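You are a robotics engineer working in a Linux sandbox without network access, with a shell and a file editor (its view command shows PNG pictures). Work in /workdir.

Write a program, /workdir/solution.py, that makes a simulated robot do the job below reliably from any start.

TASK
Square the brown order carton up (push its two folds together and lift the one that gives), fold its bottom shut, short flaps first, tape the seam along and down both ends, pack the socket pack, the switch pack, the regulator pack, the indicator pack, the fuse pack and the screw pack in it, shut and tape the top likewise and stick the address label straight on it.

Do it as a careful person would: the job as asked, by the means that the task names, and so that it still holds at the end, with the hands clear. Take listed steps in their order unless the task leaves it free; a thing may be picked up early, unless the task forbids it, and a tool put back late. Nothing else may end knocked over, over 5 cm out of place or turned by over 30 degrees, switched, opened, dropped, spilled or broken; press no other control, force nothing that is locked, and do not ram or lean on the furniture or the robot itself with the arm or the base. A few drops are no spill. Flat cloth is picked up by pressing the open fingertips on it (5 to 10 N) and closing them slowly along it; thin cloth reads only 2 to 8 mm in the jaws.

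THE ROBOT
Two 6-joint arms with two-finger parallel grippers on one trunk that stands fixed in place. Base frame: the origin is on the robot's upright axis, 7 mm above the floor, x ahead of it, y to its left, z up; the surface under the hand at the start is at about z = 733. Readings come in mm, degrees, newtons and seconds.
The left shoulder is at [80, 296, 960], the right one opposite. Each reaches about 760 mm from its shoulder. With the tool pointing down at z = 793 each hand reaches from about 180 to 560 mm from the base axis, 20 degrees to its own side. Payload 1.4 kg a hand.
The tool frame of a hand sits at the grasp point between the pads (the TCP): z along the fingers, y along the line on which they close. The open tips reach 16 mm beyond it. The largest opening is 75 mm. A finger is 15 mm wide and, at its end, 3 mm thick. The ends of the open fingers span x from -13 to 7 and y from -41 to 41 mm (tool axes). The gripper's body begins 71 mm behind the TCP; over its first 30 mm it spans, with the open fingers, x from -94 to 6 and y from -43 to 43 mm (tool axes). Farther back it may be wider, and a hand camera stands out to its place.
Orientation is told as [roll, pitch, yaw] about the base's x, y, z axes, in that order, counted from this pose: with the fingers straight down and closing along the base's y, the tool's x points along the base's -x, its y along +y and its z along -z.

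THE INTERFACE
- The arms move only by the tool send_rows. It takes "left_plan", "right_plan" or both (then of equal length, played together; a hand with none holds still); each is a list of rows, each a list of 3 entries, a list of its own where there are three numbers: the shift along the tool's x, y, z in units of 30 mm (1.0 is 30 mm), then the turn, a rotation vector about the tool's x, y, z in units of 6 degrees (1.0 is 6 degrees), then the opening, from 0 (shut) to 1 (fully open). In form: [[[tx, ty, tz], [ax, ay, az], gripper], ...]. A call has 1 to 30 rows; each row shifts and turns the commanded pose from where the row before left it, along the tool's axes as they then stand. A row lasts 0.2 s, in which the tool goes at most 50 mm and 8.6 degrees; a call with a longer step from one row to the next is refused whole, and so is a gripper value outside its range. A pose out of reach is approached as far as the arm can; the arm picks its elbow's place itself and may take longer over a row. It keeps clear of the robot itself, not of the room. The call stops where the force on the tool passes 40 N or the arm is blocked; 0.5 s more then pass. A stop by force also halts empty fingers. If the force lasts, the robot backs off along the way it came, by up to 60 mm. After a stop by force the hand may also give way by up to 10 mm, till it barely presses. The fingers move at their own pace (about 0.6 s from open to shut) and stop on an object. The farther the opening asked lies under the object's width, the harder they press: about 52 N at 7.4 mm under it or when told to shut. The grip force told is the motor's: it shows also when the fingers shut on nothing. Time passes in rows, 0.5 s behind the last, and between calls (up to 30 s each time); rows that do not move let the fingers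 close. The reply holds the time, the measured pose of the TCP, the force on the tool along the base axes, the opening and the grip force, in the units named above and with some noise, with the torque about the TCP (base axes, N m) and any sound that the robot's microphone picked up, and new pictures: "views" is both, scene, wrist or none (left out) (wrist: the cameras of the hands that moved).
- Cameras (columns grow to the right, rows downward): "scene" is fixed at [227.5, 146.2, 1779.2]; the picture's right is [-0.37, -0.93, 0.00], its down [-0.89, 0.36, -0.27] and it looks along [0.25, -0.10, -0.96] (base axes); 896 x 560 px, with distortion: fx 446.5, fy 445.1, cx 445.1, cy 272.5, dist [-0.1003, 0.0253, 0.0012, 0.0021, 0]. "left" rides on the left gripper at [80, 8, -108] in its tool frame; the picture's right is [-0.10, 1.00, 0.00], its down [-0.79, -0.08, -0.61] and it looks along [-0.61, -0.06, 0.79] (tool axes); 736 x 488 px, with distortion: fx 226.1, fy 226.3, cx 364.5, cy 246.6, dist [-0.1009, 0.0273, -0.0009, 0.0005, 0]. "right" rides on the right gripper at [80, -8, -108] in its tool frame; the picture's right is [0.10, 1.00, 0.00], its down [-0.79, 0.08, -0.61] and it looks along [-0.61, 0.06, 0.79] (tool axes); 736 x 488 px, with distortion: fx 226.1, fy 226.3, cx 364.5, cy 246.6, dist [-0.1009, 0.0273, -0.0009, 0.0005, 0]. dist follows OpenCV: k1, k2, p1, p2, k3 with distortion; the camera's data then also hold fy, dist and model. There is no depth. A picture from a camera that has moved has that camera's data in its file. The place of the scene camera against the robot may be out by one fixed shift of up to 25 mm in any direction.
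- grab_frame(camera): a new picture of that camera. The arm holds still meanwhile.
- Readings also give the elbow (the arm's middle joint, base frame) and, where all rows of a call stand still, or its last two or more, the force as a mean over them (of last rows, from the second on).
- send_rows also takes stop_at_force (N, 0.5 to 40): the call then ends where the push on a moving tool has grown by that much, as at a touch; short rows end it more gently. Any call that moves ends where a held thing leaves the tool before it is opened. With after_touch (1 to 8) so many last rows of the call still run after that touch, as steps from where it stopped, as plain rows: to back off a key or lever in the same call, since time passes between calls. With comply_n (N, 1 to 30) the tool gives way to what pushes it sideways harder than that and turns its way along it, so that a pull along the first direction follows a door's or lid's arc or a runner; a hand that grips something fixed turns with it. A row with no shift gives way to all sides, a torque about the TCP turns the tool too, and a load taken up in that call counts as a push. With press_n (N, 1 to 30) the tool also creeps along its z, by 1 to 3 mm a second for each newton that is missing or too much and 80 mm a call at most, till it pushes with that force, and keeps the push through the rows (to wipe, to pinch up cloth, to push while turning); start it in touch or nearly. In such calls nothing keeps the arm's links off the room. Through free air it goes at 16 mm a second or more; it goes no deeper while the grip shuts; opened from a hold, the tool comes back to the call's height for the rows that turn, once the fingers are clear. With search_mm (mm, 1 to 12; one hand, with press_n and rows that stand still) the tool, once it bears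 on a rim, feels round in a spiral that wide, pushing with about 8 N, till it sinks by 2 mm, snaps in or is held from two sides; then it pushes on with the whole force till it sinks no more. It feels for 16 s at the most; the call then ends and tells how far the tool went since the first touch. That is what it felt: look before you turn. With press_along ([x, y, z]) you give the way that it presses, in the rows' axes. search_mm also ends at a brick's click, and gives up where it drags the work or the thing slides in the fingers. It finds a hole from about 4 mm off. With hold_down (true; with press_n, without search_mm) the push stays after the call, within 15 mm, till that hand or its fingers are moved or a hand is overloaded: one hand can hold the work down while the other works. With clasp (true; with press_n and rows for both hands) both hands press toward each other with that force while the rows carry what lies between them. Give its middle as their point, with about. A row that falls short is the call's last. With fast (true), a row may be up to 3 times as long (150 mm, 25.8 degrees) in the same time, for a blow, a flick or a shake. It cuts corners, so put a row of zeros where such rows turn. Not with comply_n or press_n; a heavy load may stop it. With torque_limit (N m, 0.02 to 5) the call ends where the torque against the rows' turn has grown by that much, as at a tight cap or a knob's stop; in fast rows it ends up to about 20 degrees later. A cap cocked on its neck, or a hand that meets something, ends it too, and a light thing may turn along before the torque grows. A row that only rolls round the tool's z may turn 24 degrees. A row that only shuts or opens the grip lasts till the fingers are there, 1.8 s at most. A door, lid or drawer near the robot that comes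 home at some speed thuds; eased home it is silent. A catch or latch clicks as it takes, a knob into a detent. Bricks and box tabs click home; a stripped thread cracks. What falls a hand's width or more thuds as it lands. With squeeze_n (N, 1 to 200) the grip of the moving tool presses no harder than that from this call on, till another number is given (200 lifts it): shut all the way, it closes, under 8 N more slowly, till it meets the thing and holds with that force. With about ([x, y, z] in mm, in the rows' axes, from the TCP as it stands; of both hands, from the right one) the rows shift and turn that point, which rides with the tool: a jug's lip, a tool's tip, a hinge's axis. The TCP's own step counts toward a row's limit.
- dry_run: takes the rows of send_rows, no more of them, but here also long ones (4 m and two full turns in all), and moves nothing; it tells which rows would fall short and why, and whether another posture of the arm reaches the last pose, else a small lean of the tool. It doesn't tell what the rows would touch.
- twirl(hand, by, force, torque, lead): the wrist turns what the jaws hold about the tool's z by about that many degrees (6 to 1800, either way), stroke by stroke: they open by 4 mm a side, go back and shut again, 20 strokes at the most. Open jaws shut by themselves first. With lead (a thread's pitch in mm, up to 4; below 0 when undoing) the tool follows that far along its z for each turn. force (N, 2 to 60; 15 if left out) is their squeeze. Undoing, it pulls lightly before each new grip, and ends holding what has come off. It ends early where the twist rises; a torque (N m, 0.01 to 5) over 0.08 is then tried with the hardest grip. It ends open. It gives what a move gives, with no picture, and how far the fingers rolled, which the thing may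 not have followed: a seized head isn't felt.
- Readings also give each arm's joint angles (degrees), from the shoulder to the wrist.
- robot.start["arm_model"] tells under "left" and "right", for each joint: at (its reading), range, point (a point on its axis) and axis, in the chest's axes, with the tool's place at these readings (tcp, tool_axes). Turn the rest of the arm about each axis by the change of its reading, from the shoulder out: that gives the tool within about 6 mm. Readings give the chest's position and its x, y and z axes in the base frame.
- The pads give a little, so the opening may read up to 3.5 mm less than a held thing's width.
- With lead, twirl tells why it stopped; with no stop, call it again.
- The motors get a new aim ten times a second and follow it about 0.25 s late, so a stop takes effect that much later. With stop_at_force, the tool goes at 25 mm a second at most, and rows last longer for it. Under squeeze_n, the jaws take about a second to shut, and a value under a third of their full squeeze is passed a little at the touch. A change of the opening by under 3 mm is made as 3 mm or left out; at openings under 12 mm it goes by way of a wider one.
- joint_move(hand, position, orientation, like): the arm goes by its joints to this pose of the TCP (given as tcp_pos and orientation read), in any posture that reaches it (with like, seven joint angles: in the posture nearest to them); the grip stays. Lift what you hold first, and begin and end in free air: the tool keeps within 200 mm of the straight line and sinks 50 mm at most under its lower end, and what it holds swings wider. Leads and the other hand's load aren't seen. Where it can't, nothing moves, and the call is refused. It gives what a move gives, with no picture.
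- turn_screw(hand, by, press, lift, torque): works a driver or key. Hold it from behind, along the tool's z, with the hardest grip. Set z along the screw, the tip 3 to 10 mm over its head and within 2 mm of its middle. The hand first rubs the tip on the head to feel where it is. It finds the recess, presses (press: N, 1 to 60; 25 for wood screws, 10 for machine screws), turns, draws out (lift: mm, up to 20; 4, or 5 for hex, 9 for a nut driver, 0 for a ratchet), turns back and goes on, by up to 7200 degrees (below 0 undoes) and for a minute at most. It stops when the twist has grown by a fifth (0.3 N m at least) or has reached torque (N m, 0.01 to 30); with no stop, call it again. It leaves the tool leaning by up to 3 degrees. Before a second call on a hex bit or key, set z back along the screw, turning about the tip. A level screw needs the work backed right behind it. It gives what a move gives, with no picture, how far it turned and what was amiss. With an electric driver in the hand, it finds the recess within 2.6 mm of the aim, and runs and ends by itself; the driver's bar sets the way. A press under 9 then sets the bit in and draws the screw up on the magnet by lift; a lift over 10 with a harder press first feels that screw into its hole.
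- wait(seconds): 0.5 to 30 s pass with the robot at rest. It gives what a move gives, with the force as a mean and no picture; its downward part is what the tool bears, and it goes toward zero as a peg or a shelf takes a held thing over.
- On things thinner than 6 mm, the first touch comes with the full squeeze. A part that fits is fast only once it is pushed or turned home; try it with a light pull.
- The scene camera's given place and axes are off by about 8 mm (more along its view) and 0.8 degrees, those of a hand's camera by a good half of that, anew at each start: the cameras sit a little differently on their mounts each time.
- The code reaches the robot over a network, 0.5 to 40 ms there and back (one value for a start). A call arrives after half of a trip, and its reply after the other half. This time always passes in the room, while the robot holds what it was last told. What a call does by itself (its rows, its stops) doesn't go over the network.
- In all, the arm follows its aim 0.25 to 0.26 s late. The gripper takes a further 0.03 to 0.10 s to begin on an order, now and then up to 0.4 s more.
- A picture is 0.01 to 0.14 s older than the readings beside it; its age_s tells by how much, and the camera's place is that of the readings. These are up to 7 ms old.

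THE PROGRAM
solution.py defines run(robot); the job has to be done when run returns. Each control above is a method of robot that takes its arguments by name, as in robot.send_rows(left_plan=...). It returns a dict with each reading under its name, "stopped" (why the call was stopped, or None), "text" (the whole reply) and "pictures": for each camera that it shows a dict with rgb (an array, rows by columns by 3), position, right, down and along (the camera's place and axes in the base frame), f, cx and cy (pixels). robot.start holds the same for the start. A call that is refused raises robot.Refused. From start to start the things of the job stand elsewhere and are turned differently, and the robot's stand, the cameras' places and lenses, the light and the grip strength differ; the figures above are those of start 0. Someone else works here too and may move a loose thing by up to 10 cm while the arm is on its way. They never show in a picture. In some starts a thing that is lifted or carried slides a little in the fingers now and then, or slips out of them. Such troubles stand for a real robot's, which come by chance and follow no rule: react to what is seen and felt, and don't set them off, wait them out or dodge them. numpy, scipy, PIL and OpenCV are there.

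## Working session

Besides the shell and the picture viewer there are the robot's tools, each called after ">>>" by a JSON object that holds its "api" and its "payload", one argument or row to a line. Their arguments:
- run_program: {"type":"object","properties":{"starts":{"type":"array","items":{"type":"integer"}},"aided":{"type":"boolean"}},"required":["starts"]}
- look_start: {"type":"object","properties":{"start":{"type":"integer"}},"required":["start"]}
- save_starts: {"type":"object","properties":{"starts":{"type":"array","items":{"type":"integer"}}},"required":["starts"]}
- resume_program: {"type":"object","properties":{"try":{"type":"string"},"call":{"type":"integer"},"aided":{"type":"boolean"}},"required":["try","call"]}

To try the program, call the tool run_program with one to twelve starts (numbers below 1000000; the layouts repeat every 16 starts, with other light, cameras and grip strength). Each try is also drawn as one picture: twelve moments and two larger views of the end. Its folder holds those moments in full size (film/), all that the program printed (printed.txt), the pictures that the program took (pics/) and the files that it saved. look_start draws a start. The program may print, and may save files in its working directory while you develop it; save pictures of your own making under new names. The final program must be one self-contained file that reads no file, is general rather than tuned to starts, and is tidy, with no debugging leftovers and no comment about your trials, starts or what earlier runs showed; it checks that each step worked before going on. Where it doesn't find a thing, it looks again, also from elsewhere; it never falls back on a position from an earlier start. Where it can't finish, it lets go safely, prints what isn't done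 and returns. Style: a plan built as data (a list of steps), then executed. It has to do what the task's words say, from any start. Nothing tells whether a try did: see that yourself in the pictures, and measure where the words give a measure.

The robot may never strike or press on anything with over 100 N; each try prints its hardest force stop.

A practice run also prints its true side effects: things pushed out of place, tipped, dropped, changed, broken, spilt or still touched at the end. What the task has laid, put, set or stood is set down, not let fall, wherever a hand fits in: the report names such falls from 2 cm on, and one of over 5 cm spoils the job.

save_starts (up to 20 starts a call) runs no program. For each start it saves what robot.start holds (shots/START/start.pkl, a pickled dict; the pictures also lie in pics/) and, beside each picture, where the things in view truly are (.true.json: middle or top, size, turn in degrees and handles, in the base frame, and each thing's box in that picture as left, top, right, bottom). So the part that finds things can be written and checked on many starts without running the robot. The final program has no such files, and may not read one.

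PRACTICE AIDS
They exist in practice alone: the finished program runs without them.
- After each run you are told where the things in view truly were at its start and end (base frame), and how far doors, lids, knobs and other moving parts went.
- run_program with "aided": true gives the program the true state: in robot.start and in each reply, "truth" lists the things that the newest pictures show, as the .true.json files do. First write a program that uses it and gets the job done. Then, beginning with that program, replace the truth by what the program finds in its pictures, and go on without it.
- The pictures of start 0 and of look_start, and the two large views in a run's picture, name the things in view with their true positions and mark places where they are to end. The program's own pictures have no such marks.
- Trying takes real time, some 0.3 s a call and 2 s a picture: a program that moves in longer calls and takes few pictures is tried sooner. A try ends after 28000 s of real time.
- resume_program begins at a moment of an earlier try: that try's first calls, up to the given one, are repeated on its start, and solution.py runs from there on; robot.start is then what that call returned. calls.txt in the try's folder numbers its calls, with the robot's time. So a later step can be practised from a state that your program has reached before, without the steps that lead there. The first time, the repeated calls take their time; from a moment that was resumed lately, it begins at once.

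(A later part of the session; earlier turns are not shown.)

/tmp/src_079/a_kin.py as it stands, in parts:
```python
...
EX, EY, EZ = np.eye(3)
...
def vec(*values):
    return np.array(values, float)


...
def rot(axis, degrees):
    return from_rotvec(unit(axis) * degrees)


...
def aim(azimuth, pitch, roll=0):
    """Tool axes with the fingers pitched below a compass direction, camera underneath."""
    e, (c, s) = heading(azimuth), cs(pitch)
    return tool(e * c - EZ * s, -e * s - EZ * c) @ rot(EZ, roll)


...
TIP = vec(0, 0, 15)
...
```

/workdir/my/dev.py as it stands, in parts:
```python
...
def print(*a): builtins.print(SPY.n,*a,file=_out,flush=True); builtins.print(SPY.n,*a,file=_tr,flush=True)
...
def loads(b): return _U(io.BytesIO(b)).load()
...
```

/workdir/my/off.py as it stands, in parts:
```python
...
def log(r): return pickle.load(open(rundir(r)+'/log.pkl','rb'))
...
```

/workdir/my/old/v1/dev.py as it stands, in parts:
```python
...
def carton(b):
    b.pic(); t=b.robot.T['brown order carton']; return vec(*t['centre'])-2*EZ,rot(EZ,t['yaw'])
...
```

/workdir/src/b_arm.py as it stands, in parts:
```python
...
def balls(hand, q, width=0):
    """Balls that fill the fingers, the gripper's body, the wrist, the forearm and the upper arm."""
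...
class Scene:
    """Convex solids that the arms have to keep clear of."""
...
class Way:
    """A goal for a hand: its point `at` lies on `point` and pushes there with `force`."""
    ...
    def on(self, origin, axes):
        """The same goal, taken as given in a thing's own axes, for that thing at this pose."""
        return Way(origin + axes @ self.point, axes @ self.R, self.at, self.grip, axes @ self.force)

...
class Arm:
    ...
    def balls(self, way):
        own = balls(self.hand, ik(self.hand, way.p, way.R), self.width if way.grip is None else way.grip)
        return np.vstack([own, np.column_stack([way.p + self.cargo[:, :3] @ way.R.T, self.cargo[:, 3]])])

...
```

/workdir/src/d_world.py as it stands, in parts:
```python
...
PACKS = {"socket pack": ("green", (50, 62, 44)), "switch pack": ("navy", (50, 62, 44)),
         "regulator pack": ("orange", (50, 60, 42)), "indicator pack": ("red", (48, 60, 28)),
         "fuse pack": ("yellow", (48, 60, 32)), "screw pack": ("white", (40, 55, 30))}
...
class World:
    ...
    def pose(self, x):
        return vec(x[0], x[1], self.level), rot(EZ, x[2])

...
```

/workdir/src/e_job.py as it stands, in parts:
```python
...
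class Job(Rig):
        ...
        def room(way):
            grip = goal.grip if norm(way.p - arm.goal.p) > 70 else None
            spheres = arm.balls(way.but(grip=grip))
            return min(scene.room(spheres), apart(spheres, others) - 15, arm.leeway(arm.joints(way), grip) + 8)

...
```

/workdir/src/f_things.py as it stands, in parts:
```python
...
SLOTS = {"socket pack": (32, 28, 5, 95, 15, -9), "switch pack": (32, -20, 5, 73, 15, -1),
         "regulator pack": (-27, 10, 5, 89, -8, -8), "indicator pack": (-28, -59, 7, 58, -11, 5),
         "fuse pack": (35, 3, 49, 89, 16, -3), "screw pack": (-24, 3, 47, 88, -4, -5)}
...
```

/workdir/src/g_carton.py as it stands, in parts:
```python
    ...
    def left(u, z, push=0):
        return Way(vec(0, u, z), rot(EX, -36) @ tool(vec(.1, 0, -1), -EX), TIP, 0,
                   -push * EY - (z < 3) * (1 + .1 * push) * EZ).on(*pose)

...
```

```bash
cd /workdir/my && cat > s11.py <<'E'
from off import *
names=['f%d'%(i//2) for i in range(10)]+['palm%d'%i for i in range(6)]+['motor','cam','mount','wrist','wmotor','cuff','fa1','fa2','fa3']
parts=['floor','Lw','Lf','Rw','Rf','Fw','Ff','Nw','Nf']
def chk(job,name,slot=None,shy=7):
    across, along, height, pitch, lean, back = slot or SLOTS[name]
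    z=PACKS[name][1][2]
    w=Way(vec(across,along+back-shy*(along<0<across),height+z-12),rot(EY,-lean)@aim(-90,pitch),TIP,60).on(*job.world.carton.pose())
    B=job.left.balls(w)[:len(names)]; out=[]
    for pn,(_,s) in zip(parts,job.world.carton.parts()):
        for n,b in zip(names,B): out.append((round(Scene([s]).room(b[None])),n,pn))
    return sorted(out)[:6], w, B
if __name__=='__main__':
  for r in (22,26,29,30,34,42,45,48):
    st=[x for x in log('083_start%d'%r)['states'] if x['next']==16][0]; job=loads(st['job'])
    o,w,B=chk(job,'switch pack'); print(r,job.left.trim[:6],o)
  O,A=job.world.carton.pose()
  for n,b in zip(names,B): print(n,(b[:3]-O)@A,b[3])
E
python3 s11.py
```

```text
22 [0 0 0 1 1 9] [(3, 'f2', 'Ff'), (3, 'f2', 'Fw'), (5, 'f3', 'Ff'), (5, 'f3', 'Fw'), (7, 'cam', 'Lf'), (8, 'f1', 'Fw')]
26 [-0 1 -0 1 -1 -1] [(3, 'f2', 'Ff'), (3, 'f2', 'Fw'), (5, 'f3', 'Ff'), (5, 'f3', 'Fw'), (7, 'cam', 'Lf'), (8, 'f1', 'Fw')]
29 [-1 1 -0 1 -1 -3] [(3, 'f2', 'Ff'), (3, 'f2', 'Fw'), (5, 'f3', 'Ff'), (5, 'f3', 'Fw'), (7, 'cam', 'Lf'), (8, 'f1', 'Fw')]
30 [1 1 -0 1 3 1] [(3, 'f2', 'Ff'), (3, 'f2', 'Fw'), (5, 'f3', 'Ff'), (5, 'f3', 'Fw'), (7, 'cam', 'Lf'), (8, 'f1', 'Fw')]
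34 [0 1 -0 2 0 -1] [(3, 'f2', 'Ff'), (3, 'f2', 'Fw'), (5, 'f3', 'Ff'), (5, 'f3', 'Fw'), (7, 'cam', 'Lf'), (8, 'f1', 'Fw')]
42 [-0 1 -0 1 -1 -0] [(3, 'f2', 'Ff'), (3, 'f2', 'Fw'), (5, 'f3', 'Ff'), (5, 'f3', 'Fw'), (7, 'cam', 'Lf'), (8, 'f1', 'Fw')]
45 [-1 0 -0 1 -1 -2] [(3, 'f2', 'Ff'), (3, 'f2', 'Fw'), (5, 'f3', 'Ff'), (5, 'f3', 'Fw'), (7, 'cam', 'Lf'), (8, 'f1', 'Fw')]
48 [-1 0 1 1 -2 -2] [(3, 'f2', 'Ff'), (3, 'f2', 'Fw'), (5, 'f3', 'Ff'), (5, 'f3', 'Fw'), (7, 'cam', 'Lf'), (8, 'f1', 'Fw')]
f0 [61 -27 49] 4.0
f0 [1 -27 33] 4.0
f1 [58 -28 71] 9.0
f1 [-8 -28 54] 9.0
f2 [58 -17 111] 14.0
f2 [-27 -17 88] 14.0
f3 [56 -51 116] 14.0
f3 [-29 -51 93] 14.0
f4 [50 -80 142] 14.0
f4 [-35 -80 119] 14.0
palm0 [-18 -11 125] 19.0
palm1 [31 -11 138] 19.0
palm2 [-20 -41 134] 19.0
palm3 [28 -41 147] 19.0
palm4 [-22 -72 143] 19.0
palm5 [26 -72 156] 19.0
motor [-6 -29 179] 30.0
cam [7 88 131] 16.0
mount [3 61 145] 14.0
wrist [-16 -17 217] 31.0
wmotor [30 -52 240] 34.0
cuff [-38 -0 286] 42.0
fa1 [-79 30 323] 38.0
fa2 [-120 61 360] 38.0
fa3 [-161 91 397] 38.0
```

```bash
cd /workdir/runs && awk '$2=="=="{s=$3} s>=22' 083_start47/trace.txt | grep -v "see tape\|see label" | cut -c1-170 | head -90
```

```text
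421 == 22 fold the short top flaps t960 real 1058
424      fold 10.0 3.0 3.0 -3.6 -2.1 60.2 2.9 58.1 1.1 lw87 bb90 lb90 lt10 rt12
425      fold 22.0 2.6 2.6 3.6 3.7 56.6 1.0 55.2 -2.5 lw88 bb90 lb90 lt15 rt18
426      fold 34.0 3.1 3.1 2.8 3.1 57.0 -0.4 53.5 -0.5 lw88 bb90 lb90 lt26 rt29
427      fold 46.0 3.6 3.6 2.5 1.5 57.9 -0.8 53.3 -0.0 lw88 bb90 lb90 lt37 rt42
428      fold 58.0 3.9 3.8 2.1 1.0 59.3 -1.3 54.0 0.6 lw87 bb90 lb90 lt48 rt54
429      fold 70.0 4.2 4.0 1.7 -0.4 60.4 -1.9 54.3 0.6 lw87 bb90 lb90 lt62 rt69
430      fold 82.0 4.4 4.0 2.0 -2.1 61.2 -2.1 54.4 0.3 lw87 bb90 lb90 lt75 rt84
431      fold 94.0 4.7 3.7 2.1 -2.7 61.2 -2.8 54.0 0.5 lw87 bb90 lb90 lt89 rt98
432      fold 106.0 5.0 3.3 1.8 -1.6 60.6 -3.5 59.5 2.2 lw87 bb90 lb90 lt103 rt108
433      fold 118.0 5.3 3.0 -7.3 1.5 57.1 6.6 59.4 0.8 lw87 bb90 lb90 lt126 rt117
434      fold 130.0 4.2 3.2 -4.0 3.6 58.0 5.8 60.0 -0.0 lw87 bb90 lb90 fb90 lt136 rt127
435      fold 142.0 3.6 3.8 -2.4 15.6 58.8 6.1 60.3 -5.4 lw87 bb90 lb90 fb90 lt146 rt127
436      fold 149.0 3.3 6.1 0.6 21.9 58.5 5.5 59.1 -9.5 lw87 bb90 lb90 fb90 lt151 rt127
437      fold 149.0 3.4 7.0 0.6 22.1 58.6 5.5 59.1 -9.8 lw87 bb90 lb90 fb90 lt151 rt127
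437    held [3 7] [148 127] lw87 bb90 lb90 fb90 lt151 rt127
441    see carton [425 48 -2 93 92 92 0 -0] d [0 0 -0] 0.71 err [2 -2 -1] lw88 bb90 lb90 lt92 rt77
441 == 23 turn the carton for the top seam t1019 real 1130
446    see carton [415 -3 22 92 90 90 0 -0] d [-10 -5 -8] 0.69 err [2 -3 -0] lw87 bb90 lb90 lt92 rt77
450    see carton [419 13 30 92 90 90 0 -0] d [-15 5 -8] 0.67 err [3 -4 -0] lw87 bb90 lb90 lt92 rt77
453   !route right -1 (0, 2, 13, 1) [32, 67] [192 -195 1137]
455    see carton [417 4 57 92 90 90 0 -0] d [-18 7 -9] 0.65 err [4 0 1] lw87 bb90 lb90 lt92 rt77
455 == 24 fold the long top flaps t1073 real 1178
458      fold 10.0 5.0 5.0 -1.4 2.5 57.7 3.4 55.5 -1.3 lw88 bb90 fb90 lt92 rt77 ft11
459      fold 22.0 5.1 5.1 7.0 3.5 56.9 1.6 57.0 -0.4 lw89 bb90 fb90 bt8 lt92 rt77 ft17
460      fold 34.0 5.9 5.8 28.8 4.7 56.3 -8.9 61.4 1.5 lw89 bb90 fb90 bt9 lt92 rt77 ft17
461      fold 34.0 9.0 7.8 27.7 4.5 56.6 -9.5 61.5 1.7 lw89 bb90 fb90 bt9 lt92 rt77 ft17
462      fold 34.0 11.9 9.7 26.7 4.3 56.7 -9.8 61.7 1.8 lw89 bb90 fb90 bt9 lt92 rt78 ft17
463      fold 34.0 14.0 11.5 26.1 4.2 57.0 -10.0 61.9 2.2 lw89 bb90 fb90 bt9 lt92 rt78 ft18
464      fold 34.0 14.0 13.2 25.9 3.9 57.0 -9.9 62.1 2.1 lw89 bb90 fb90 bt10 lt92 rt78 ft18
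465      fold 34.0 14.0 14.0 25.5 3.7 56.8 -9.8 62.3 2.3 lw89 bb90 fb90 bt10 lt92 rt78 ft19
466      fold 34.0 14.0 14.0 24.9 3.7 56.8 -9.9 62.3 2.2 lw89 bb90 fb90 bt10 lt92 rt78 ft19
467      fold 34.0 14.0 14.0 24.7 2.9 56.6 -9.9 62.5 2.0 lw89 bb90 fb90 bt11 lt92 rt79 ft20
468      fold 34.0 14.0 14.0 24.2 2.9 56.5 -9.7 62.4 2.1 lw89 bb90 fb90 bt11 lt92 rt79 ft20
469      fold 34.0 14.0 14.0 23.7 2.7 56.3 -9.8 62.5 2.1 lw89 bb90 fb90 bt11 lt92 rt79 ft20
470      fold 34.0 14.0 14.0 23.2 2.5 56.1 -9.8 62.6 2.1 lw89 bb90 fb90 bt11 lt92 rt80 ft21
471      fold 34.0 14.0 14.0 22.7 2.3 56.0 -9.8 62.7 1.9 lw89 bb90 fb90 bt12 lt92 rt80 ft22
472      fold 34.0 14.0 14.0 21.9 2.0 55.9 -9.8 62.9 1.8 lw89 bb90 fb90 bt12 lt92 rt80 ft22
473      fold 34.0 14.0 14.0 21.2 1.6 55.8 -9.7 62.9 1.7 lw89 bb90 fb90 bt12 lt92 rt81 ft23
474      fold 34.0 14.0 14.0 20.7 1.2 55.4 -9.5 63.0 1.7 lw89 bb90 fb90 bt13 lt92 rt81 ft24
475      fold 34.0 14.0 14.0 19.9 0.9 55.1 -9.2 63.1 1.7 lw89 bb90 fb90 bt13 lt92 rt81 ft25
476      fold 34.0 14.0 14.0 18.6 0.7 54.9 -9.0 63.2 1.7 lw89 bb90 fb90 bt14 lt92 rt82 ft26
477      fold 34.0 14.0 14.0 17.8 0.3 54.7 -9.1 63.2 1.8 lw89 bb90 fb90 bt14 lt92 rt82 ft28
478      fold 34.0 14.0 14.0 15.0 0.2 54.2 -8.4 63.3 1.8 lw89 bb90 fb90 bt14 lt92 rt82 ft30
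479      fold 34.0 14.0 14.0 11.8 -0.0 53.4 -7.9 63.3 1.8 lw89 bb90 fb90 bt15 lt92 rt83 ft33
480      fold 34.0 14.0 14.0 -30.9 -1.5 83.7 24.9 63.5 2.4 lw89 bb90 lb90 fb90 bt18 lt92 rt87 ft56
481      fold 46.0 10.9 12.3 -28.7 -3.5 81.6 31.5 60.8 -4.2 lw89 bb90 lb90 fb90 bt15 lt92 rt88 ft67
482      fold 58.0 7.5 10.8 -23.1 -3.6 77.4 29.3 55.1 -5.9 lw89 bb90 lb90 fb90 bt15 lt92 rt88 ft74
483      fold 70.0 4.4 9.9 -12.5 -70.8 74.5 22.4 42.2 11.9 lw89 bb90 lb90 fb90 bt6 lt92 rt88 ft75
483 fold the long top flaps: a finger slid off its flap
495    see carton [443 39 65 92 90 90 95 7] d [25 35 8] 0.66 err [3 -0 -0] 
499    see carton [437 6 63 91 90 90 97 7] d [12 4 6] 0.69 err [2 -0 -1] lw89 bb90 lb90 fb90 bt6 lt92 rt84 ft39
503    see carton [437 4 63 91 90 90 103 7] d [22 5 13] 0.69 err [4 -1 0] lw89 bb90 lb90 fb90 bt6 lt92 rt84 ft38
507    see carton [439 1 61 91 90 90 107 7] d [24 4 14] 0.69 err [4 -1 0] lw89 bb90 lb90 fb90 bt6 lt92 rt84 ft38
509    see carton [440 2 61 91 90 90 114 8] d [1 1 -0] 0.69 err [5 0 -0] lw89 bb90 lb90 bt6 lt92 rt84 ft38
510 fold the long top flaps: the left hand is held up
522    see carton [437 3 61 91 90 90 110 7] d [-2 1 0] 0.73 err [2 1 0] 
524    see carton [437 3 62 90 90 90 106 6] d [-1 -0 0] 0.66 err [2 1 0] lw89 bb90 lb90 bt6 lt92 rt84 ft38
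525 fold the long top flaps: the left hand is held up
537    see carton [437 3 61 90 90 90 102 6] d [0 0 -0] 0.72 err [2 1 -0] 
539    see carton [437 3 61 90 90 90 101 7] d [-0 -0 0] 0.68 err [2 1 0] lw89 bb90 lb90 bt6 lt92 rt84 ft39
540 fold the long top flaps: the left hand is held up
540 FAILED
540 == end t1216 real 1310
```

View /workdir/runs/083_start47/film.png

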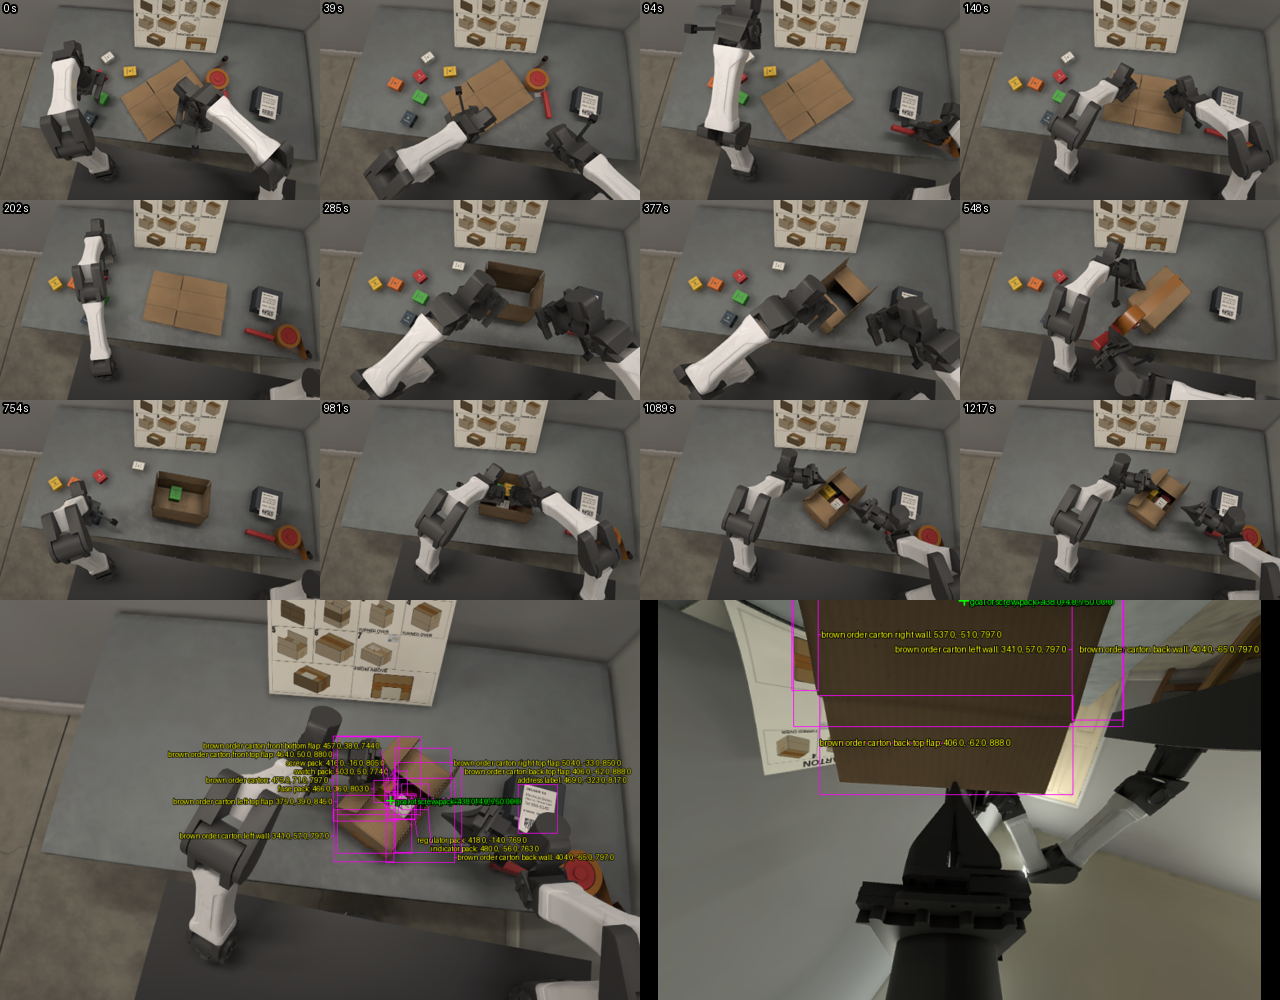

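```bash
cd /workdir/runs && for s in 22 41 42; do echo "-- $s"; awk '$2=="=="{s=$3} s==24' 083_start$s/trace.txt | grep -v "see tape\|see label" | sed -E 's/ (lw8.|bb90|fb90|lb90|rb90)//g; s/ +/ /g' | awk '!/fold [0-9]/ || NR%3==0' | cut -c1-130; done
```

```text
-- 22
447 == 24 fold the long top flaps t1064 real 1186
451 fold 22.0 5.2 5.2 9.4 4.2 55.2 -1.7 57.9 1.2 bt9 lt92 rt77 ft16
454 fold 34.0 12.6 10.4 27.6 6.0 56.3 -11.9 62.0 3.0 bt11 lt92 rt78 ft16
457 fold 34.0 14.0 14.0 26.4 5.0 56.0 -11.6 62.4 3.2 bt12 lt92 rt79 ft18
460 fold 34.0 14.0 14.0 25.1 4.3 55.8 -11.4 62.6 3.2 bt13 lt92 rt80 ft19
463 fold 34.0 14.0 14.0 23.7 3.0 55.0 -11.1 62.8 2.8 bt14 lt92 rt80 ft21
466 fold 34.0 14.0 14.0 21.5 2.0 55.1 -11.0 63.2 2.9 bt16 lt92 rt81 ft23
469 fold 34.0 14.0 14.0 18.3 0.8 54.0 -10.5 63.5 2.5 bt18 lt92 rt82 ft27
472 fold 46.0 10.8 12.3 -27.5 0.2 80.0 27.9 64.9 0.4 bt27 lt92 rt88 ft70
475 fold 82.0 2.6 11.0 -11.5 8.8 73.7 27.0 64.8 -3.3 bt67 lt92 rt90 ft90
478 fold 88.0 1.0 14.0 -5.7 15.5 73.6 27.1 68.8 -6.9 bt67 lt92 rt90 ft90
479 fold the long top flaps: a flap does not give
492 see carton [429 18 54 91 90 90 54 45] d [10 30 -5] 0.74 err [1 -1 -0] 
496 see carton [432 -7 62 91 90 90 56 37] d [7 4 5] 0.71 err [2 -2 -0] bt36 lt92 rt86 ft52
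498 see carton [433 -5 62 91 90 90 57 38] d [1 2 0] 0.70 err [3 0 0] bt36 lt92 rt86 ft52
501 fold 48.2 5.0 5.0 -14.7 -1.8 60.7 12.2 58.5 -0.2 bt52 lt92 rt88 ft63
504 fold 84.2 2.4 4.5 5.0 0.6 59.5 -2.4 60.4 -1.3 bt86 lt92 rt90 ft81
507 fold 88.0 4.0 4.6 0.6 0.0 60.0 0.9 60.7 -0.5 bt90 lt92 rt90 ft90
510 fold 88.0 4.3 4.6 0.6 0.0 60.0 0.4 60.7 -0.5 bt90 lt92 rt90 ft90
513 fold 88.0 4.6 4.6 0.5 -0.3 60.5 0.7 60.5 -0.4 bt90 lt92 rt90 ft90
516 fold 88.0 4.8 4.5 0.3 -0.3 61.1 1.5 60.7 -0.6 bt90 lt92 rt90 ft90
519 fold 88.0 4.9 4.3 0.3 -0.3 61.2 1.4 60.8 -0.6 bt90 lt92 rt90 ft90
522 fold 88.0 5.1 4.2 0.3 -0.6 61.3 1.4 61.1 -0.4 bt90 lt92 rt90 ft90
525 fold 88.0 5.2 4.0 0.4 -0.4 61.3 0.9 61.3 -0.9 bt90 lt92 rt90 ft90
528 fold 88.0 5.4 3.8 0.4 -0.3 61.3 0.9 61.4 -0.8 bt90 lt92 rt90 ft90
531 held [6 4] [88 88] bt90 lt92 rt91 ft90
536 see carton [431 -6 62 90 90 90 59 57] d [-2 -1 -0] 0.76 err [2 -1 -0] bt53 lt92 rt88 ft53
-- 41
429 == 24 fold the long top flaps t1013 real 1133
433 fold 22.0 5.3 5.3 10.0 2.3 57.3 -2.0 58.4 2.5 bt10 lt81 rt77 ft15
436 fold 34.0 12.4 10.3 26.3 6.0 56.6 -10.0 61.8 4.3 lw90 bt12 lt81 rt78 ft16
439 fold 34.0 14.0 14.0 25.5 5.2 56.6 -10.3 61.9 4.6 lw90 bt14 lt81 rt79 ft16
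442 fold 34.0 14.0 14.0 24.2 4.2 56.6 -10.5 62.0 4.4 lw90 bt15 lt81 rt80 ft17
445 fold 34.0 14.0 14.0 23.4 3.0 56.4 -10.1 62.2 3.9 lw90 bt16 lt82 rt80 ft19
448 fold 34.0 14.0 14.0 21.9 1.8 56.1 -10.1 62.6 4.0 lw90 bt18 lt82 rt81 ft20
451 fold 34.0 14.0 14.0 20.2 0.4 55.9 -10.1 62.8 3.8 lw90 bt20 lt83 rt82 ft22
454 fold 34.0 14.0 14.0 17.4 -1.0 55.3 -9.7 63.1 3.8 lw90 bt22 lt84 rt83 ft25
457 fold 34.0 14.0 14.0 -14.3 -2.1 63.1 6.7 61.3 4.0 lw90 bt28 lt87 rt87 ft54
460 fold 70.0 5.8 11.3 -18.8 2.8 74.4 29.4 69.0 -4.4 lw90 bt57 lt89 rt89 ft85
461 fold the long top flaps: a flap does not give
474 see carton [417 31 58 92 90 90 52 44] d [7 36 3] 0.68 err [1 0 -1] 
478 see carton [436 -7 65 92 90 90 52 40] d [11 4 8] 0.64 err [2 -1 -1] lw90 bt32 lt87 rt86 ft48
482 see carton [439 -10 64 91 90 90 52 36] d [24 4 15] 0.66 err [3 -1 0] lw90 bt32 lt87 rt86 ft48
486 see carton [441 -11 63 91 90 90 54 34] d [26 4 16] 0.67 err [3 -1 0] lw90 bt32 lt87 rt86 ft48
488 see carton [442 -9 63 91 90 90 53 36] d [1 2 -0] 0.66 err [4 1 0] lw90 bt32 lt87 rt86 ft48
492 fold 57.6 3.2 4.2 -7.2 0.8 60.8 4.2 60.3 -0.8 lw90 bt59 lt88 rt88 ft64
495 fold 88.0 2.9 5.2 4.0 1.3 60.1 -1.8 61.4 -5.0 bt90 lt90 rt90 ft85
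498 fold 88.0 3.9 5.6 -0.3 0.9 60.9 0.3 62.6 -4.1 bt90 lt90 rt90 ft90
501 fold 88.0 3.7 6.0 -0.5 0.7 61.6 0.6 62.7 -3.8 bt90 lt90 rt90 ft90
504 fold 88.0 3.5 6.3 -0.5 0.7 61.7 0.6 62.9 -4.0 bt90 lt90 rt90 ft90
507 fold 88.0 3.2 6.7 -0.6 0.7 62.2 0.8 63.0 -3.8 bt90 lt90 rt90 ft90
510 fold 88.0 3.0 7.0 -0.6 0.9 62.5 1.2 63.1 -4.6 bt90 lt90 rt90 ft90
513 fold 88.0 2.7 7.4 -0.5 0.8 62.2 1.5 63.0 -4.8 bt90 lt90 rt90 ft90
516 fold 88.0 2.5 7.8 -0.5 1.1 62.5 1.5 63.2 -5.1 bt90 lt90 rt90 ft90
519 fold 88.0 2.3 8.3 -0.4 1.0 62.1 1.4 63.5 -6.1 bt90 lt90 rt90 ft90
521 held [2 9] [90 88] bt90 lt90 rt90 ft90
526 see carton [441 -11 63 90 90 90 60 59] d [-1 -2 0] 0.70 err [3 -1 0] lw90 bt53 lt87 rt87 ft53
-- 42
447 == 24 fold the long top flaps t1072 real 1159
451 fold 22.0 5.0 5.0 9.1 3.9 54.4 -0.4 58.2 1.7 bt7 lt92 rt77 ft18
454 fold 34.0 12.6 10.0 29.8 4.4 53.9 -10.4 63.0 5.4 bt9 lt92 rt78 ft17
457 fold 34.0 14.0 14.0 28.7 3.5 53.8 -10.6 63.4 5.0 bt10 lt92 rt78 ft18
460 fold 34.0 14.0 14.0 27.8 2.9 53.5 -10.3 63.8 5.1 bt11 lt92 rt79 ft20
463 fold 34.0 14.0 14.0 26.4 2.2 52.9 -10.3 64.0 5.2 bt12 lt92 rt80 ft21
466 fold 34.0 14.0 14.0 24.7 1.3 52.5 -9.9 64.1 4.7 bt13 lt92 rt81 ft23
469 fold 34.0 14.0 14.0 22.4 0.3 52.1 -9.8 64.5 4.6 bt14 lt92 rt82 ft26
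472 fold 34.0 14.0 14.0 15.7 -0.2 50.2 -8.5 64.7 4.6 bt15 lt92 rt83 ft33
475 fold 58.0 6.6 10.0 -23.5 -21.3 75.8 26.8 41.6 -2.1 bt5 lt91 rt88 ft76
476 fold the long top flaps: a finger slid off its flap
488 see carton [443 17 58 92 90 90 42 4] d [26 30 3] 0.75 err [0 -1 -1] 
490 !route right 0 (0, 3, 4, 1) [31, 66] [180 -205 1128]
492 see carton [437 -9 64 91 90 90 42 4] d [12 2 7] 0.78 err [2 -3 -0] bt3 lt91 rt85 ft39
496 see carton [437 -11 63 91 90 90 43 5] d [22 2 13] 0.77 err [2 -3 -1] bt3 lt91 rt85 ft39
500 see carton [438 -10 62 91 90 90 42 5] d [23 2 15] 0.77 err [3 -3 -0] bt3 lt91 rt85 ft39
502 see carton [438 -9 62 91 90 90 43 5] d [0 2 -0] 0.74 err [4 -2 -0] bt3 lt91 rt85 ft39
505 fold 53.2 5.0 -10.2 60.8 7.0 bt3 lt91 rt88 ft64
508 fold 88.0 4.4 2.9 59.7 -3.4 bt3 lt91 rt89 ft87
511 fold 88.0 4.8 -0.1 59.6 -2.3 bt3 lt91 rt90 ft90
514 fold 88.0 4.7 -0.1 59.6 -2.2 bt3 lt91 rt90 ft90
517 fold 88.0 4.7 -0.0 59.6 -2.3 bt3 lt91 rt90 ft90
520 fold 88.0 4.6 -0.5 62.2 -1.8 bt3 lt91 rt90 ft90
523 fold 88.0 4.4 -0.4 62.1 -1.7 bt3 lt91 rt90 ft90
526 fold 88.0 4.3 -0.4 61.9 -1.4 bt3 lt91 rt90 ft90
529 fold 88.0 4.1 -0.3 61.9 -1.5 bt3 lt91 rt90 ft90
532 fold 88.0 3.9 -0.3 62.2 -0.9 bt3 lt91 rt90 ft90
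535 held [4] [89] bt3 lt91 rt90 ft90
539 fold 39.1 5.2 0.0 59.6 -0.4 bt37 lt91 rt90 ft90
542 fold 75.1 5.6 -0.1 61.5 -2.4 bt77 lt91 rt90 ft90
545 fold 88.0 5.5 0.4 63.1 -2.6 bt90 lt91 rt90 ft90
548 fold 88.0 5.7 0.3 62.8 -2.6 bt90 lt91 rt90 ft90
551 fold 88.0 5.9 0.4 62.7 -3.0 bt90 lt91 rt90 ft90
554 fold 88.0 6.1 0.4 62.9 -2.9 bt90 lt91 rt90 ft90
557 fold 88.0 6.3 0.4 62.9 -2.9 bt90 lt91 rt90 ft90
560 fold 88.0 6.5 0.5 62.9 -2.9 bt90 lt91 rt90 ft90
563 fold 88.0 6.7 0.7 62.9 -3.1 bt90 lt91 rt90 ft90
566 fold 88.0 7.0 0.7 62.9 -4.2 bt90 lt91 rt90 ft90
567 held [7] [87] bt90 lt91 rt91 ft90
572 see carton [437 -9 62 91 90 90 60 57] d [-1 -0 1] 0.72 err [2 -2 0] bt53 lt91 rt88 ft53
```

```bash
cd /workdir && cat src/c_see.py; cat my/ed.py
```

```text
# ---------------------------------------------------------------- seeing

def colours(shift=0.0, card=.4):
    """Lowest and highest hue, saturation and brightness (the table's is 1), for the packs' shift of hue
    and the carton's saturation."""
    return {"brown": ((20, .55 * card, .22), (46, card + .25, 9)),
            "green": ((90, .28, .15), (150, 1, 9)),
            "yellow": ((39 + shift / 2, 1.1 * card, .18), (64, 1, 9)),
            "orange": ((11 + shift, 1.22 * card, .16), (32 + shift, 1, 9)),
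            "red": ((-24, .38, .15), (11 + shift, 1, 9)),
            "navy": ((185, .11, .1), (245, .7, 1)),
            "pale": ((-40, 0, .15), (320, .55 * card, 9)),
            "scarlet": ((-22, .3, .15), (15, 1, 9)),
            "amber": ((17, card + .1, .15), (42, 1, 9))}


def lookup(image, pixels):
    pixels = pixels.astype(np.float32)
    return cv2.remap(image, pixels[..., 0], pixels[..., 1], cv2.INTER_LINEAR) / np.float32(255)


def hue_image(rgb):
    hsv = cv2.cvtColor(rgb.astype(np.float32), cv2.COLOR_RGB2HSV)
    hsv[..., 0] = (hsv[..., 0] + 40) % 360 - 40
    return hsv


def own_hand(width):
    """Solids, in the tool's axes, that cover the gripper as its own camera sees it."""
    parts = [block(-98, 10, -56, 56, -110, -62), block(-80, -6, -40, 40, -260, -110)]
    for side in (1, -1):
        inner = width / 2 - 2
        parts.append(np.array([block(-90, 10, inner, inner + 46, -70, 0)[0],
                               block(-9, 10, inner, inner + 9, 0, 19)[1]]) * (1, side, 1))
    return parts


class View:
    """A hand camera's picture, free of distortion, whose place follows the arm's trim."""

    def __init__(self, picture, arm, other):
        self.arm, self.q = arm, arm.q
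        p, R = arm.told
        self.seat = (R.T @ (picture["position"] - p),
                     R.T @ np.array([picture[axis] for axis in ("right", "down", "along")]).T)
        self.focus, self.middle = vec(picture["f"], picture.get("fy", picture["f"])), vec(picture["cx"], picture["cy"])
        lens = np.vstack([np.column_stack([np.diag(self.focus), self.middle]), EZ])
        raw = cv2.undistort(picture["rgb"], lens, vec(*picture.get("dist", np.zeros(5))))
        self.rgb = cv2.GaussianBlur(raw, (0, 0), .6)
        self.free = self.unblocked(raw.any(-1), other)

    def pose(self):
        p, R = self.arm.place(self.q)
        return p + R @ (self.seat[0] + self.arm.trim[15:18]), R @ from_rotvec(self.arm.trim[18:]) @ self.seat[1]

    def rays(self, pixels):
        """Unit rays in the camera's axes."""
        rays = np.concatenate([(pixels - self.middle) / self.focus, np.ones((*pixels.shape[:-1], 1))], -1)
        return rays / np.linalg.norm(rays, axis=-1, keepdims=True)

    def project(self, points):
        eye, axes = self.pose()
        local = (points - eye) @ axes
        return local[..., :2] / np.maximum(local[..., 2:], .1) * self.focus + self.middle

    def unblocked(self, filled, other):
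        """The part of the picture that neither hand nor arm hides."""
        height, width = filled.shape
        rays = self.rays(np.stack(np.meshgrid(np.arange(1.5, width, 4), np.arange(1.5, height, 4)), -1))
        hidden = np.zeros(rays.shape[:2], bool)
        for solid in own_hand(self.arm.width):
            hidden |= pierced(faces(solid), self.seat[0] + self.arm.trim[15:18], rays @ self.seat[1].T)
        eye, axes = self.pose()
        own, others = (arm.balls(arm.posture(arm.q))[:ARM_BALLS] for arm in (self.arm, other))
        for *centre, radius in (*others, *own[WRIST_BALL:]):
            local = (centre - eye) @ axes
            hidden |= rays @ local > math.sqrt(max(0, local @ local - (radius + 10) ** 2))
        shown = cv2.resize((~hidden).astype(np.uint8), (width, height)) & filled
        return 255 * cv2.erode(shown, np.ones((5, 5)))

    def tint(self):
        """The colour cast, from the many grey pixels."""
        pixels = self.rgb[::4, ::4].reshape(-1, 3)
        logs = np.log(pixels[(pixels.max(1) < 245) & (pixels.min(1) > 25)])
        return np.exp(np.median(logs - logs.mean(1, keepdims=True), 0))

    def balance(self, grey, limits):
        self.grey = grey
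        hsv = hue_image(self.rgb / 255 / grey)
        self.mask = {colour: cv2.inRange(hsv, *span) & self.free for colour, span in limits.items()}
        self.mask["white"] = (np.clip(160 * (hsv[..., 2] * (1 - hsv[..., 1]) - .3), 0, 255)).astype(np.uint8) & self.free


class Thing:
    """Something made of coloured prisms. On the table, x is its place, its turn and whatever else shapes it;
    in a hand, x is how far it has slid and turned between the jaws."""

    def __init__(self, name, world, build, x=NOTHING, weight=(0, NOTHING), bulk=()):
        self.name, self.world, self.build, self.x = name, world, build, np.array(x, float)
        self.weight, self.bulk = weight, np.array(bulk, float)
        self.holder = self.grasp = self.source = None

    def seat(self, x=None):
        """The tool's pose in the thing's own axes."""
        x = self.x if x is None else x
        return Way(self.grasp.p + self.grasp.R @ (x[0], 0, x[1]), self.grasp.R @ rot(EY, x[2]))

    def pose(self, x=None):
        if self.holder is None:
            return self.world.pose(self.x if x is None else x)
        (p, R), seat = self.holder.place(self.holder.q), self.seat(x)
        return p - R @ seat.R.T @ seat.p, R @ seat.R.T

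    def parts(self, x=None):
        x = self.x if x is None else x
        origin, axes = self.pose(x)
        return [(colour, origin + solid @ axes.T) for colour, solid in self.build(*x[3:])]

    def corners(self, x=None):
        return np.vstack([solid.reshape(-1, 3) for _, solid in self.parts(x)])


def outline(solid, eye):
    """The pairs of corners that bound a prism as seen from the eye, each pair in the same sense."""
    normals, offsets = faces(solid)
    front, n = normals @ eye > offsets, solid.shape[1]
    rays = solid.reshape(-1, 3) - eye
    return [(a, b) if cross(rays[a], rays[b]) @ rays.mean(0) < 0 else (b, a) for i in range(n)
            for a, b, other in ((i, (i + 1) % n, n), (n + i, n + (i + 1) % n, n + 1), (i, n + i, (i - 1) % n))
            if front[i] != front[other]]


def edges(view, thing, things, radius):
    """Where the thing's outline truly runs: the two corners of each edge and a ray that touches it.
    Also gives the number of outline points that were in sight."""
    eye, found, first, tried = view.pose()[0], [np.zeros((0, 5))], 0, 0
    parts = thing.parts()
    hiding = [faces(solid) for other in things if other is not thing for _, solid in other.parts()]
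    for colour, solid in parts:
        corners, start = solid.reshape(-1, 3), first
        first += len(corners)
        spots = [(i, j, t) for i, j in outline(solid, eye) for length in [norm(corners[i] - corners[j])] if length > 8
                 for t in np.linspace(0, 1, int(length / (5 + length / 30)) + 2)[1:-1]]
        if not colour or not spots:
            continue
        i, j, t = map(np.array, zip(*spots))
        along = corners[j] - corners[i]
        points = corners[i] + t[:, None] * along
        outward = np.cross(along, points - eye)
        outward *= (np.sign(((points - corners.mean(0)) * outward).sum(1)) / np.linalg.norm(outward, axis=1))[:, None]
        pixels = view.project(points)
        keep = lookup(view.free, pixels[None])[0] > .5
        if not keep.any():
            continue
        for planes in hiding + [faces(other) for shade, other in parts if shade and other is not solid]:
            keep &= ~pierced(planes, eye, points + 2 * outward - eye)
        tried += keep.sum()
        normals = (view.project(points + along * 1e-3) - pixels)[:, ::-1] * (1, -1)
        normals *= (np.sign(((view.project(points + outward) - pixels) * normals).sum(1))
                    / (np.linalg.norm(normals, axis=1) + 1e-12))[:, None]
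        scale = np.clip(np.linalg.norm(points - eye, axis=1, keepdims=True) / 226, .25, 1)
        good, true = crossings(view, colour, pixels, normals, round(radius / scale.mean()))
        found.append(np.column_stack([start + i, start + j, scale * view.rays(true)])[keep & good])
    found = np.vstack(found)
    return (found[:, 0].astype(int), found[:, 1].astype(int), found[:, 2:]), tried


def crossings(view, colour, pixels, normals, radius):
    """Along each normal: whether the colour gives way to something grey, and exactly where."""
    steps = np.arange(-radius - 4, radius + 4.1, .5)
    lines = pixels[:, None] + steps[:, None] * normals[:, None]
    total = np.cumsum(lookup(view.mask[colour], lines), 1)
    drop = (2 * total[:, 8:-8] - total[:, 2:-14] - total[:, 14:-2]) / 6 * (1 - .004 * abs(steps[8:-8]))
    near = np.take_along_axis(lines, (drop.argmax(1)[:, None] + np.arange(1, 16))[..., None], 1)
    shades = lookup(view.rgb, near) / view.grey
    inside, outside = shades[:, :3].mean(1), shades[:, -3:].mean(1) + 1e-6
    good = (drop.max(1) > (.08 if colour == "white" else .7)) & (lookup(view.free, near).min(1) > .5)
    telling = inside - outside
    telling -= .95 * outside * ((telling * outside).sum(1) / (outside ** 2).sum(1))[:, None]
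    share = np.einsum("nkc,nc->nk", shades[:, 2:-2] - outside[:, None], telling)
    share = np.clip(share / (((inside - outside) * telling).sum(1)[:, None] + 1e-9), 0, 1)
    return good & (outside.min(1) > .68 * outside.max(1)), near[:, 2] + normals * (share.sum(1)[:, None] / 2 - .25)


def misses(pose, corners, match):
    """How far the matched rays pass outside their edges: in pixels or, from close by, in millimetres."""
    (eye, axes), (i, j, rays) = pose, match
    normals = np.cross(corners[i] - eye, corners[j] - eye)
    return 226 * (normals * (rays @ axes.T)).sum(1) / np.linalg.norm(normals, axis=1)


def refine(thing, views, things, radii=(8, 4, 3), spread=vec(15, 15, 10)):
    """Fits the thing to its outlines; gives the share of the outline that agrees."""
    start = thing.x.copy()
    for radius in radii:
        found = [(view.pose(), *edges(view, thing, things, radius)) for view in views]

        def residuals(x):
            corners = thing.corners(x)
            return np.concatenate([misses(pose, corners, match) for pose, match, _ in found])

        thing.x, r = solve(residuals, thing.x, spread, max(.8, radius / 5), centre=start)
    return float(np.exp(-r * r / 3).sum() / (15 + sum(tried for *_, tried in found)))


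def cover(thing, views, colour, steps):
    """Shifts, turns and folds a large thing until it covers the most of its colour and the least else."""
    worth = [cv2.resize(2 * view.mask[colour].astype(np.float32) - view.free, None, fx=.25, fy=.25,
                        interpolation=cv2.INTER_AREA) / 255 for view in views]
    start = thing.x.copy()

    def score(x):
        solids, total = np.array([solid.reshape(-1, 3) for _, solid in thing.parts(x)]), 0
        for view, chart in zip(views, worth):
            shadow = np.zeros(chart.shape, np.uint8)
            for pixels in np.clip(4 * view.project(solids) - 6, -1e4, 1e4).astype(np.int32):
                cv2.fillConvexPoly(shadow, cv2.convexHull(pixels), 1, shift=4)
            total += chart[shadow > 0].sum()
        return total - 15 * (abs(x - start) / steps).sum()

    best = score(start)
    for scale in (1, 1, 1, 1, 1, .5, .5, .5, .25, .25, .12):
        for step in scale * np.vstack([sign * np.diag(steps)[steps > 1] for sign in (1, -1)]):
            value = score(thing.x + step)
            if value > best:
                best, thing.x = value, thing.x + step
    return best


CELL = 4
GRID = np.stack(np.meshgrid(np.arange(40, 960, CELL), np.arange(-840, 960, CELL), 0, indexing="ij"), -1)[:, :, 0]


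def paint(chart, points, value, origin=GRID[0, 0]):
    """Fills the hull of some points on a chart of the table."""
    cells = (points.reshape(-1, 3) - origin)[:, 1::-1] / CELL
    cv2.fillConvexPoly(chart, cv2.convexHull((16 * cells).astype(np.int32)), value, shift=4)


def gaps(shapes):
    """A function that tells how far points lie from the nearest of these shapes, seen from above."""
    chart = np.ones(GRID.shape[:2], np.uint8)
    for shape in shapes:
        paint(chart, shape, 0)
    chart = CELL * cv2.distanceTransform(chart, cv2.DIST_L2, 5)

    def gap(points):
        cells = np.clip(np.rint((points - GRID[0, 0])[..., :2] / CELL).astype(int), 0, np.array(chart.shape) - 1)
        return chart[cells[..., 0], cells[..., 1]]

    return gap


def overhead(views, colour, z):
    """For each cell of a level plane, the share of the views that show the colour there."""
    seen, count, points = 0, .02, (GRID + z * EZ).astype(np.float32)
    for view in views:
        pixels, sight = view.project(points), view.pose()[0] - points
        weight = np.maximum(sight[..., 2], 0) ** 2 / np.einsum("ijk,ijk->ij", sight, sight)
        seen, count = seen + weight * lookup(view.mask[colour], pixels), count + weight * lookup(view.free, pixels)
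    return (seen / count).astype(np.float32)


def search(thing, views, layers, yaws, allowed, count=3):
    """The places and turns at which the thing best matches the views, seen at a height for each colour."""
    charts = {colour: overhead(views, colour, z) for colour, z in layers.items()}
    charts = {colour: np.maximum(chart, np.percentile(chart, 70)) for colour, chart in charts.items()}
    parts, scores = thing.build(*thing.x[3:]), []
    half = int(max(np.linalg.norm(solid[..., :2], axis=-1).max() for _, solid in parts) / CELL) + 5
    for yaw in yaws:
        score = 0
        for colour, chart in charts.items():
            inside, whole = np.zeros((2, 2 * half + 1, 2 * half + 1), np.uint8)
            for shade, solid in parts:
                for image, value in ((whole, 1), (inside, int(shade == colour))):
                    paint(image, solid @ rot(EZ, yaw).T, value, -half * CELL)
            around = cv2.dilate(whole, cv2.getStructuringElement(cv2.MORPH_ELLIPSE, (7, 7))) - inside
            score = score + cv2.filter2D(chart, -1, inside / inside.sum() - around / around.sum())
        scores.append(score * allowed)
    best, turn, places = np.max(scores, 0), np.argmax(scores, 0), []
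    for _ in range(count):
        cell = np.unravel_index(best.argmax(), best.shape)
        places.append((float(best[cell]), vec(*GRID[cell][:2], yaws[turn[cell]])))
        best[np.linalg.norm(GRID - GRID[cell], axis=-1) < 30] = 0
    return [place for score, place in places if score >= .6 * places[0][0]]


def landmark(views, colour):
    """A small patch of one colour that many views agree on: its place, and each view's ray to it."""
    blobs = []
    for view in views:
        count, labels, stats, middles = cv2.connectedComponentsWithStats(view.mask[colour])
        cut = np.unique(labels[cv2.erode(view.free, np.ones((5, 5)), borderValue=0) < 1])
        eye, axes = view.pose()
        for k in range(1, count):
            ray = view.rays(middles[k])
            far = (eye[2] - 760) / max(-(axes @ ray)[2], .02)
            if k not in cut and stats[k, 4] > 40 and 25 < far * math.sqrt(stats[k, 4] * ray[2] ** 3) / 226 < 130:
                blobs.append((view, ray, eye, axes @ ray, eye + far * axes @ ray))
    options = [(point, [(view, ray) for view, ray, eye, way, _ in blobs if unit(point - eye) @ way > cs(10)[0]])
               for *_, point in blobs]
    return max(options, key=lambda option: len({id(view) for view, _ in option[1]}), default=(NOTHING, []))
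import glob
def sub(f,a,b,n=1):
    f=glob.glob(f'/workdir/src/{f}*')[0] if len(f)==1 else f
    s=open(f).read(); assert a in s,(f,a); open(f,'w').write(s.replace(a,b) if n==0 else s.replace(a,b,n))
def cut(f,a,z,b):
    """replace from a up to (not incl.) z"""
    f=glob.glob(f'/workdir/src/{f}*')[0]; s=open(f).read(); i=s.index(a); j=s.index(z,i+1) if z else len(s); open(f,'w').write(s[:i]+b+s[j:])
```

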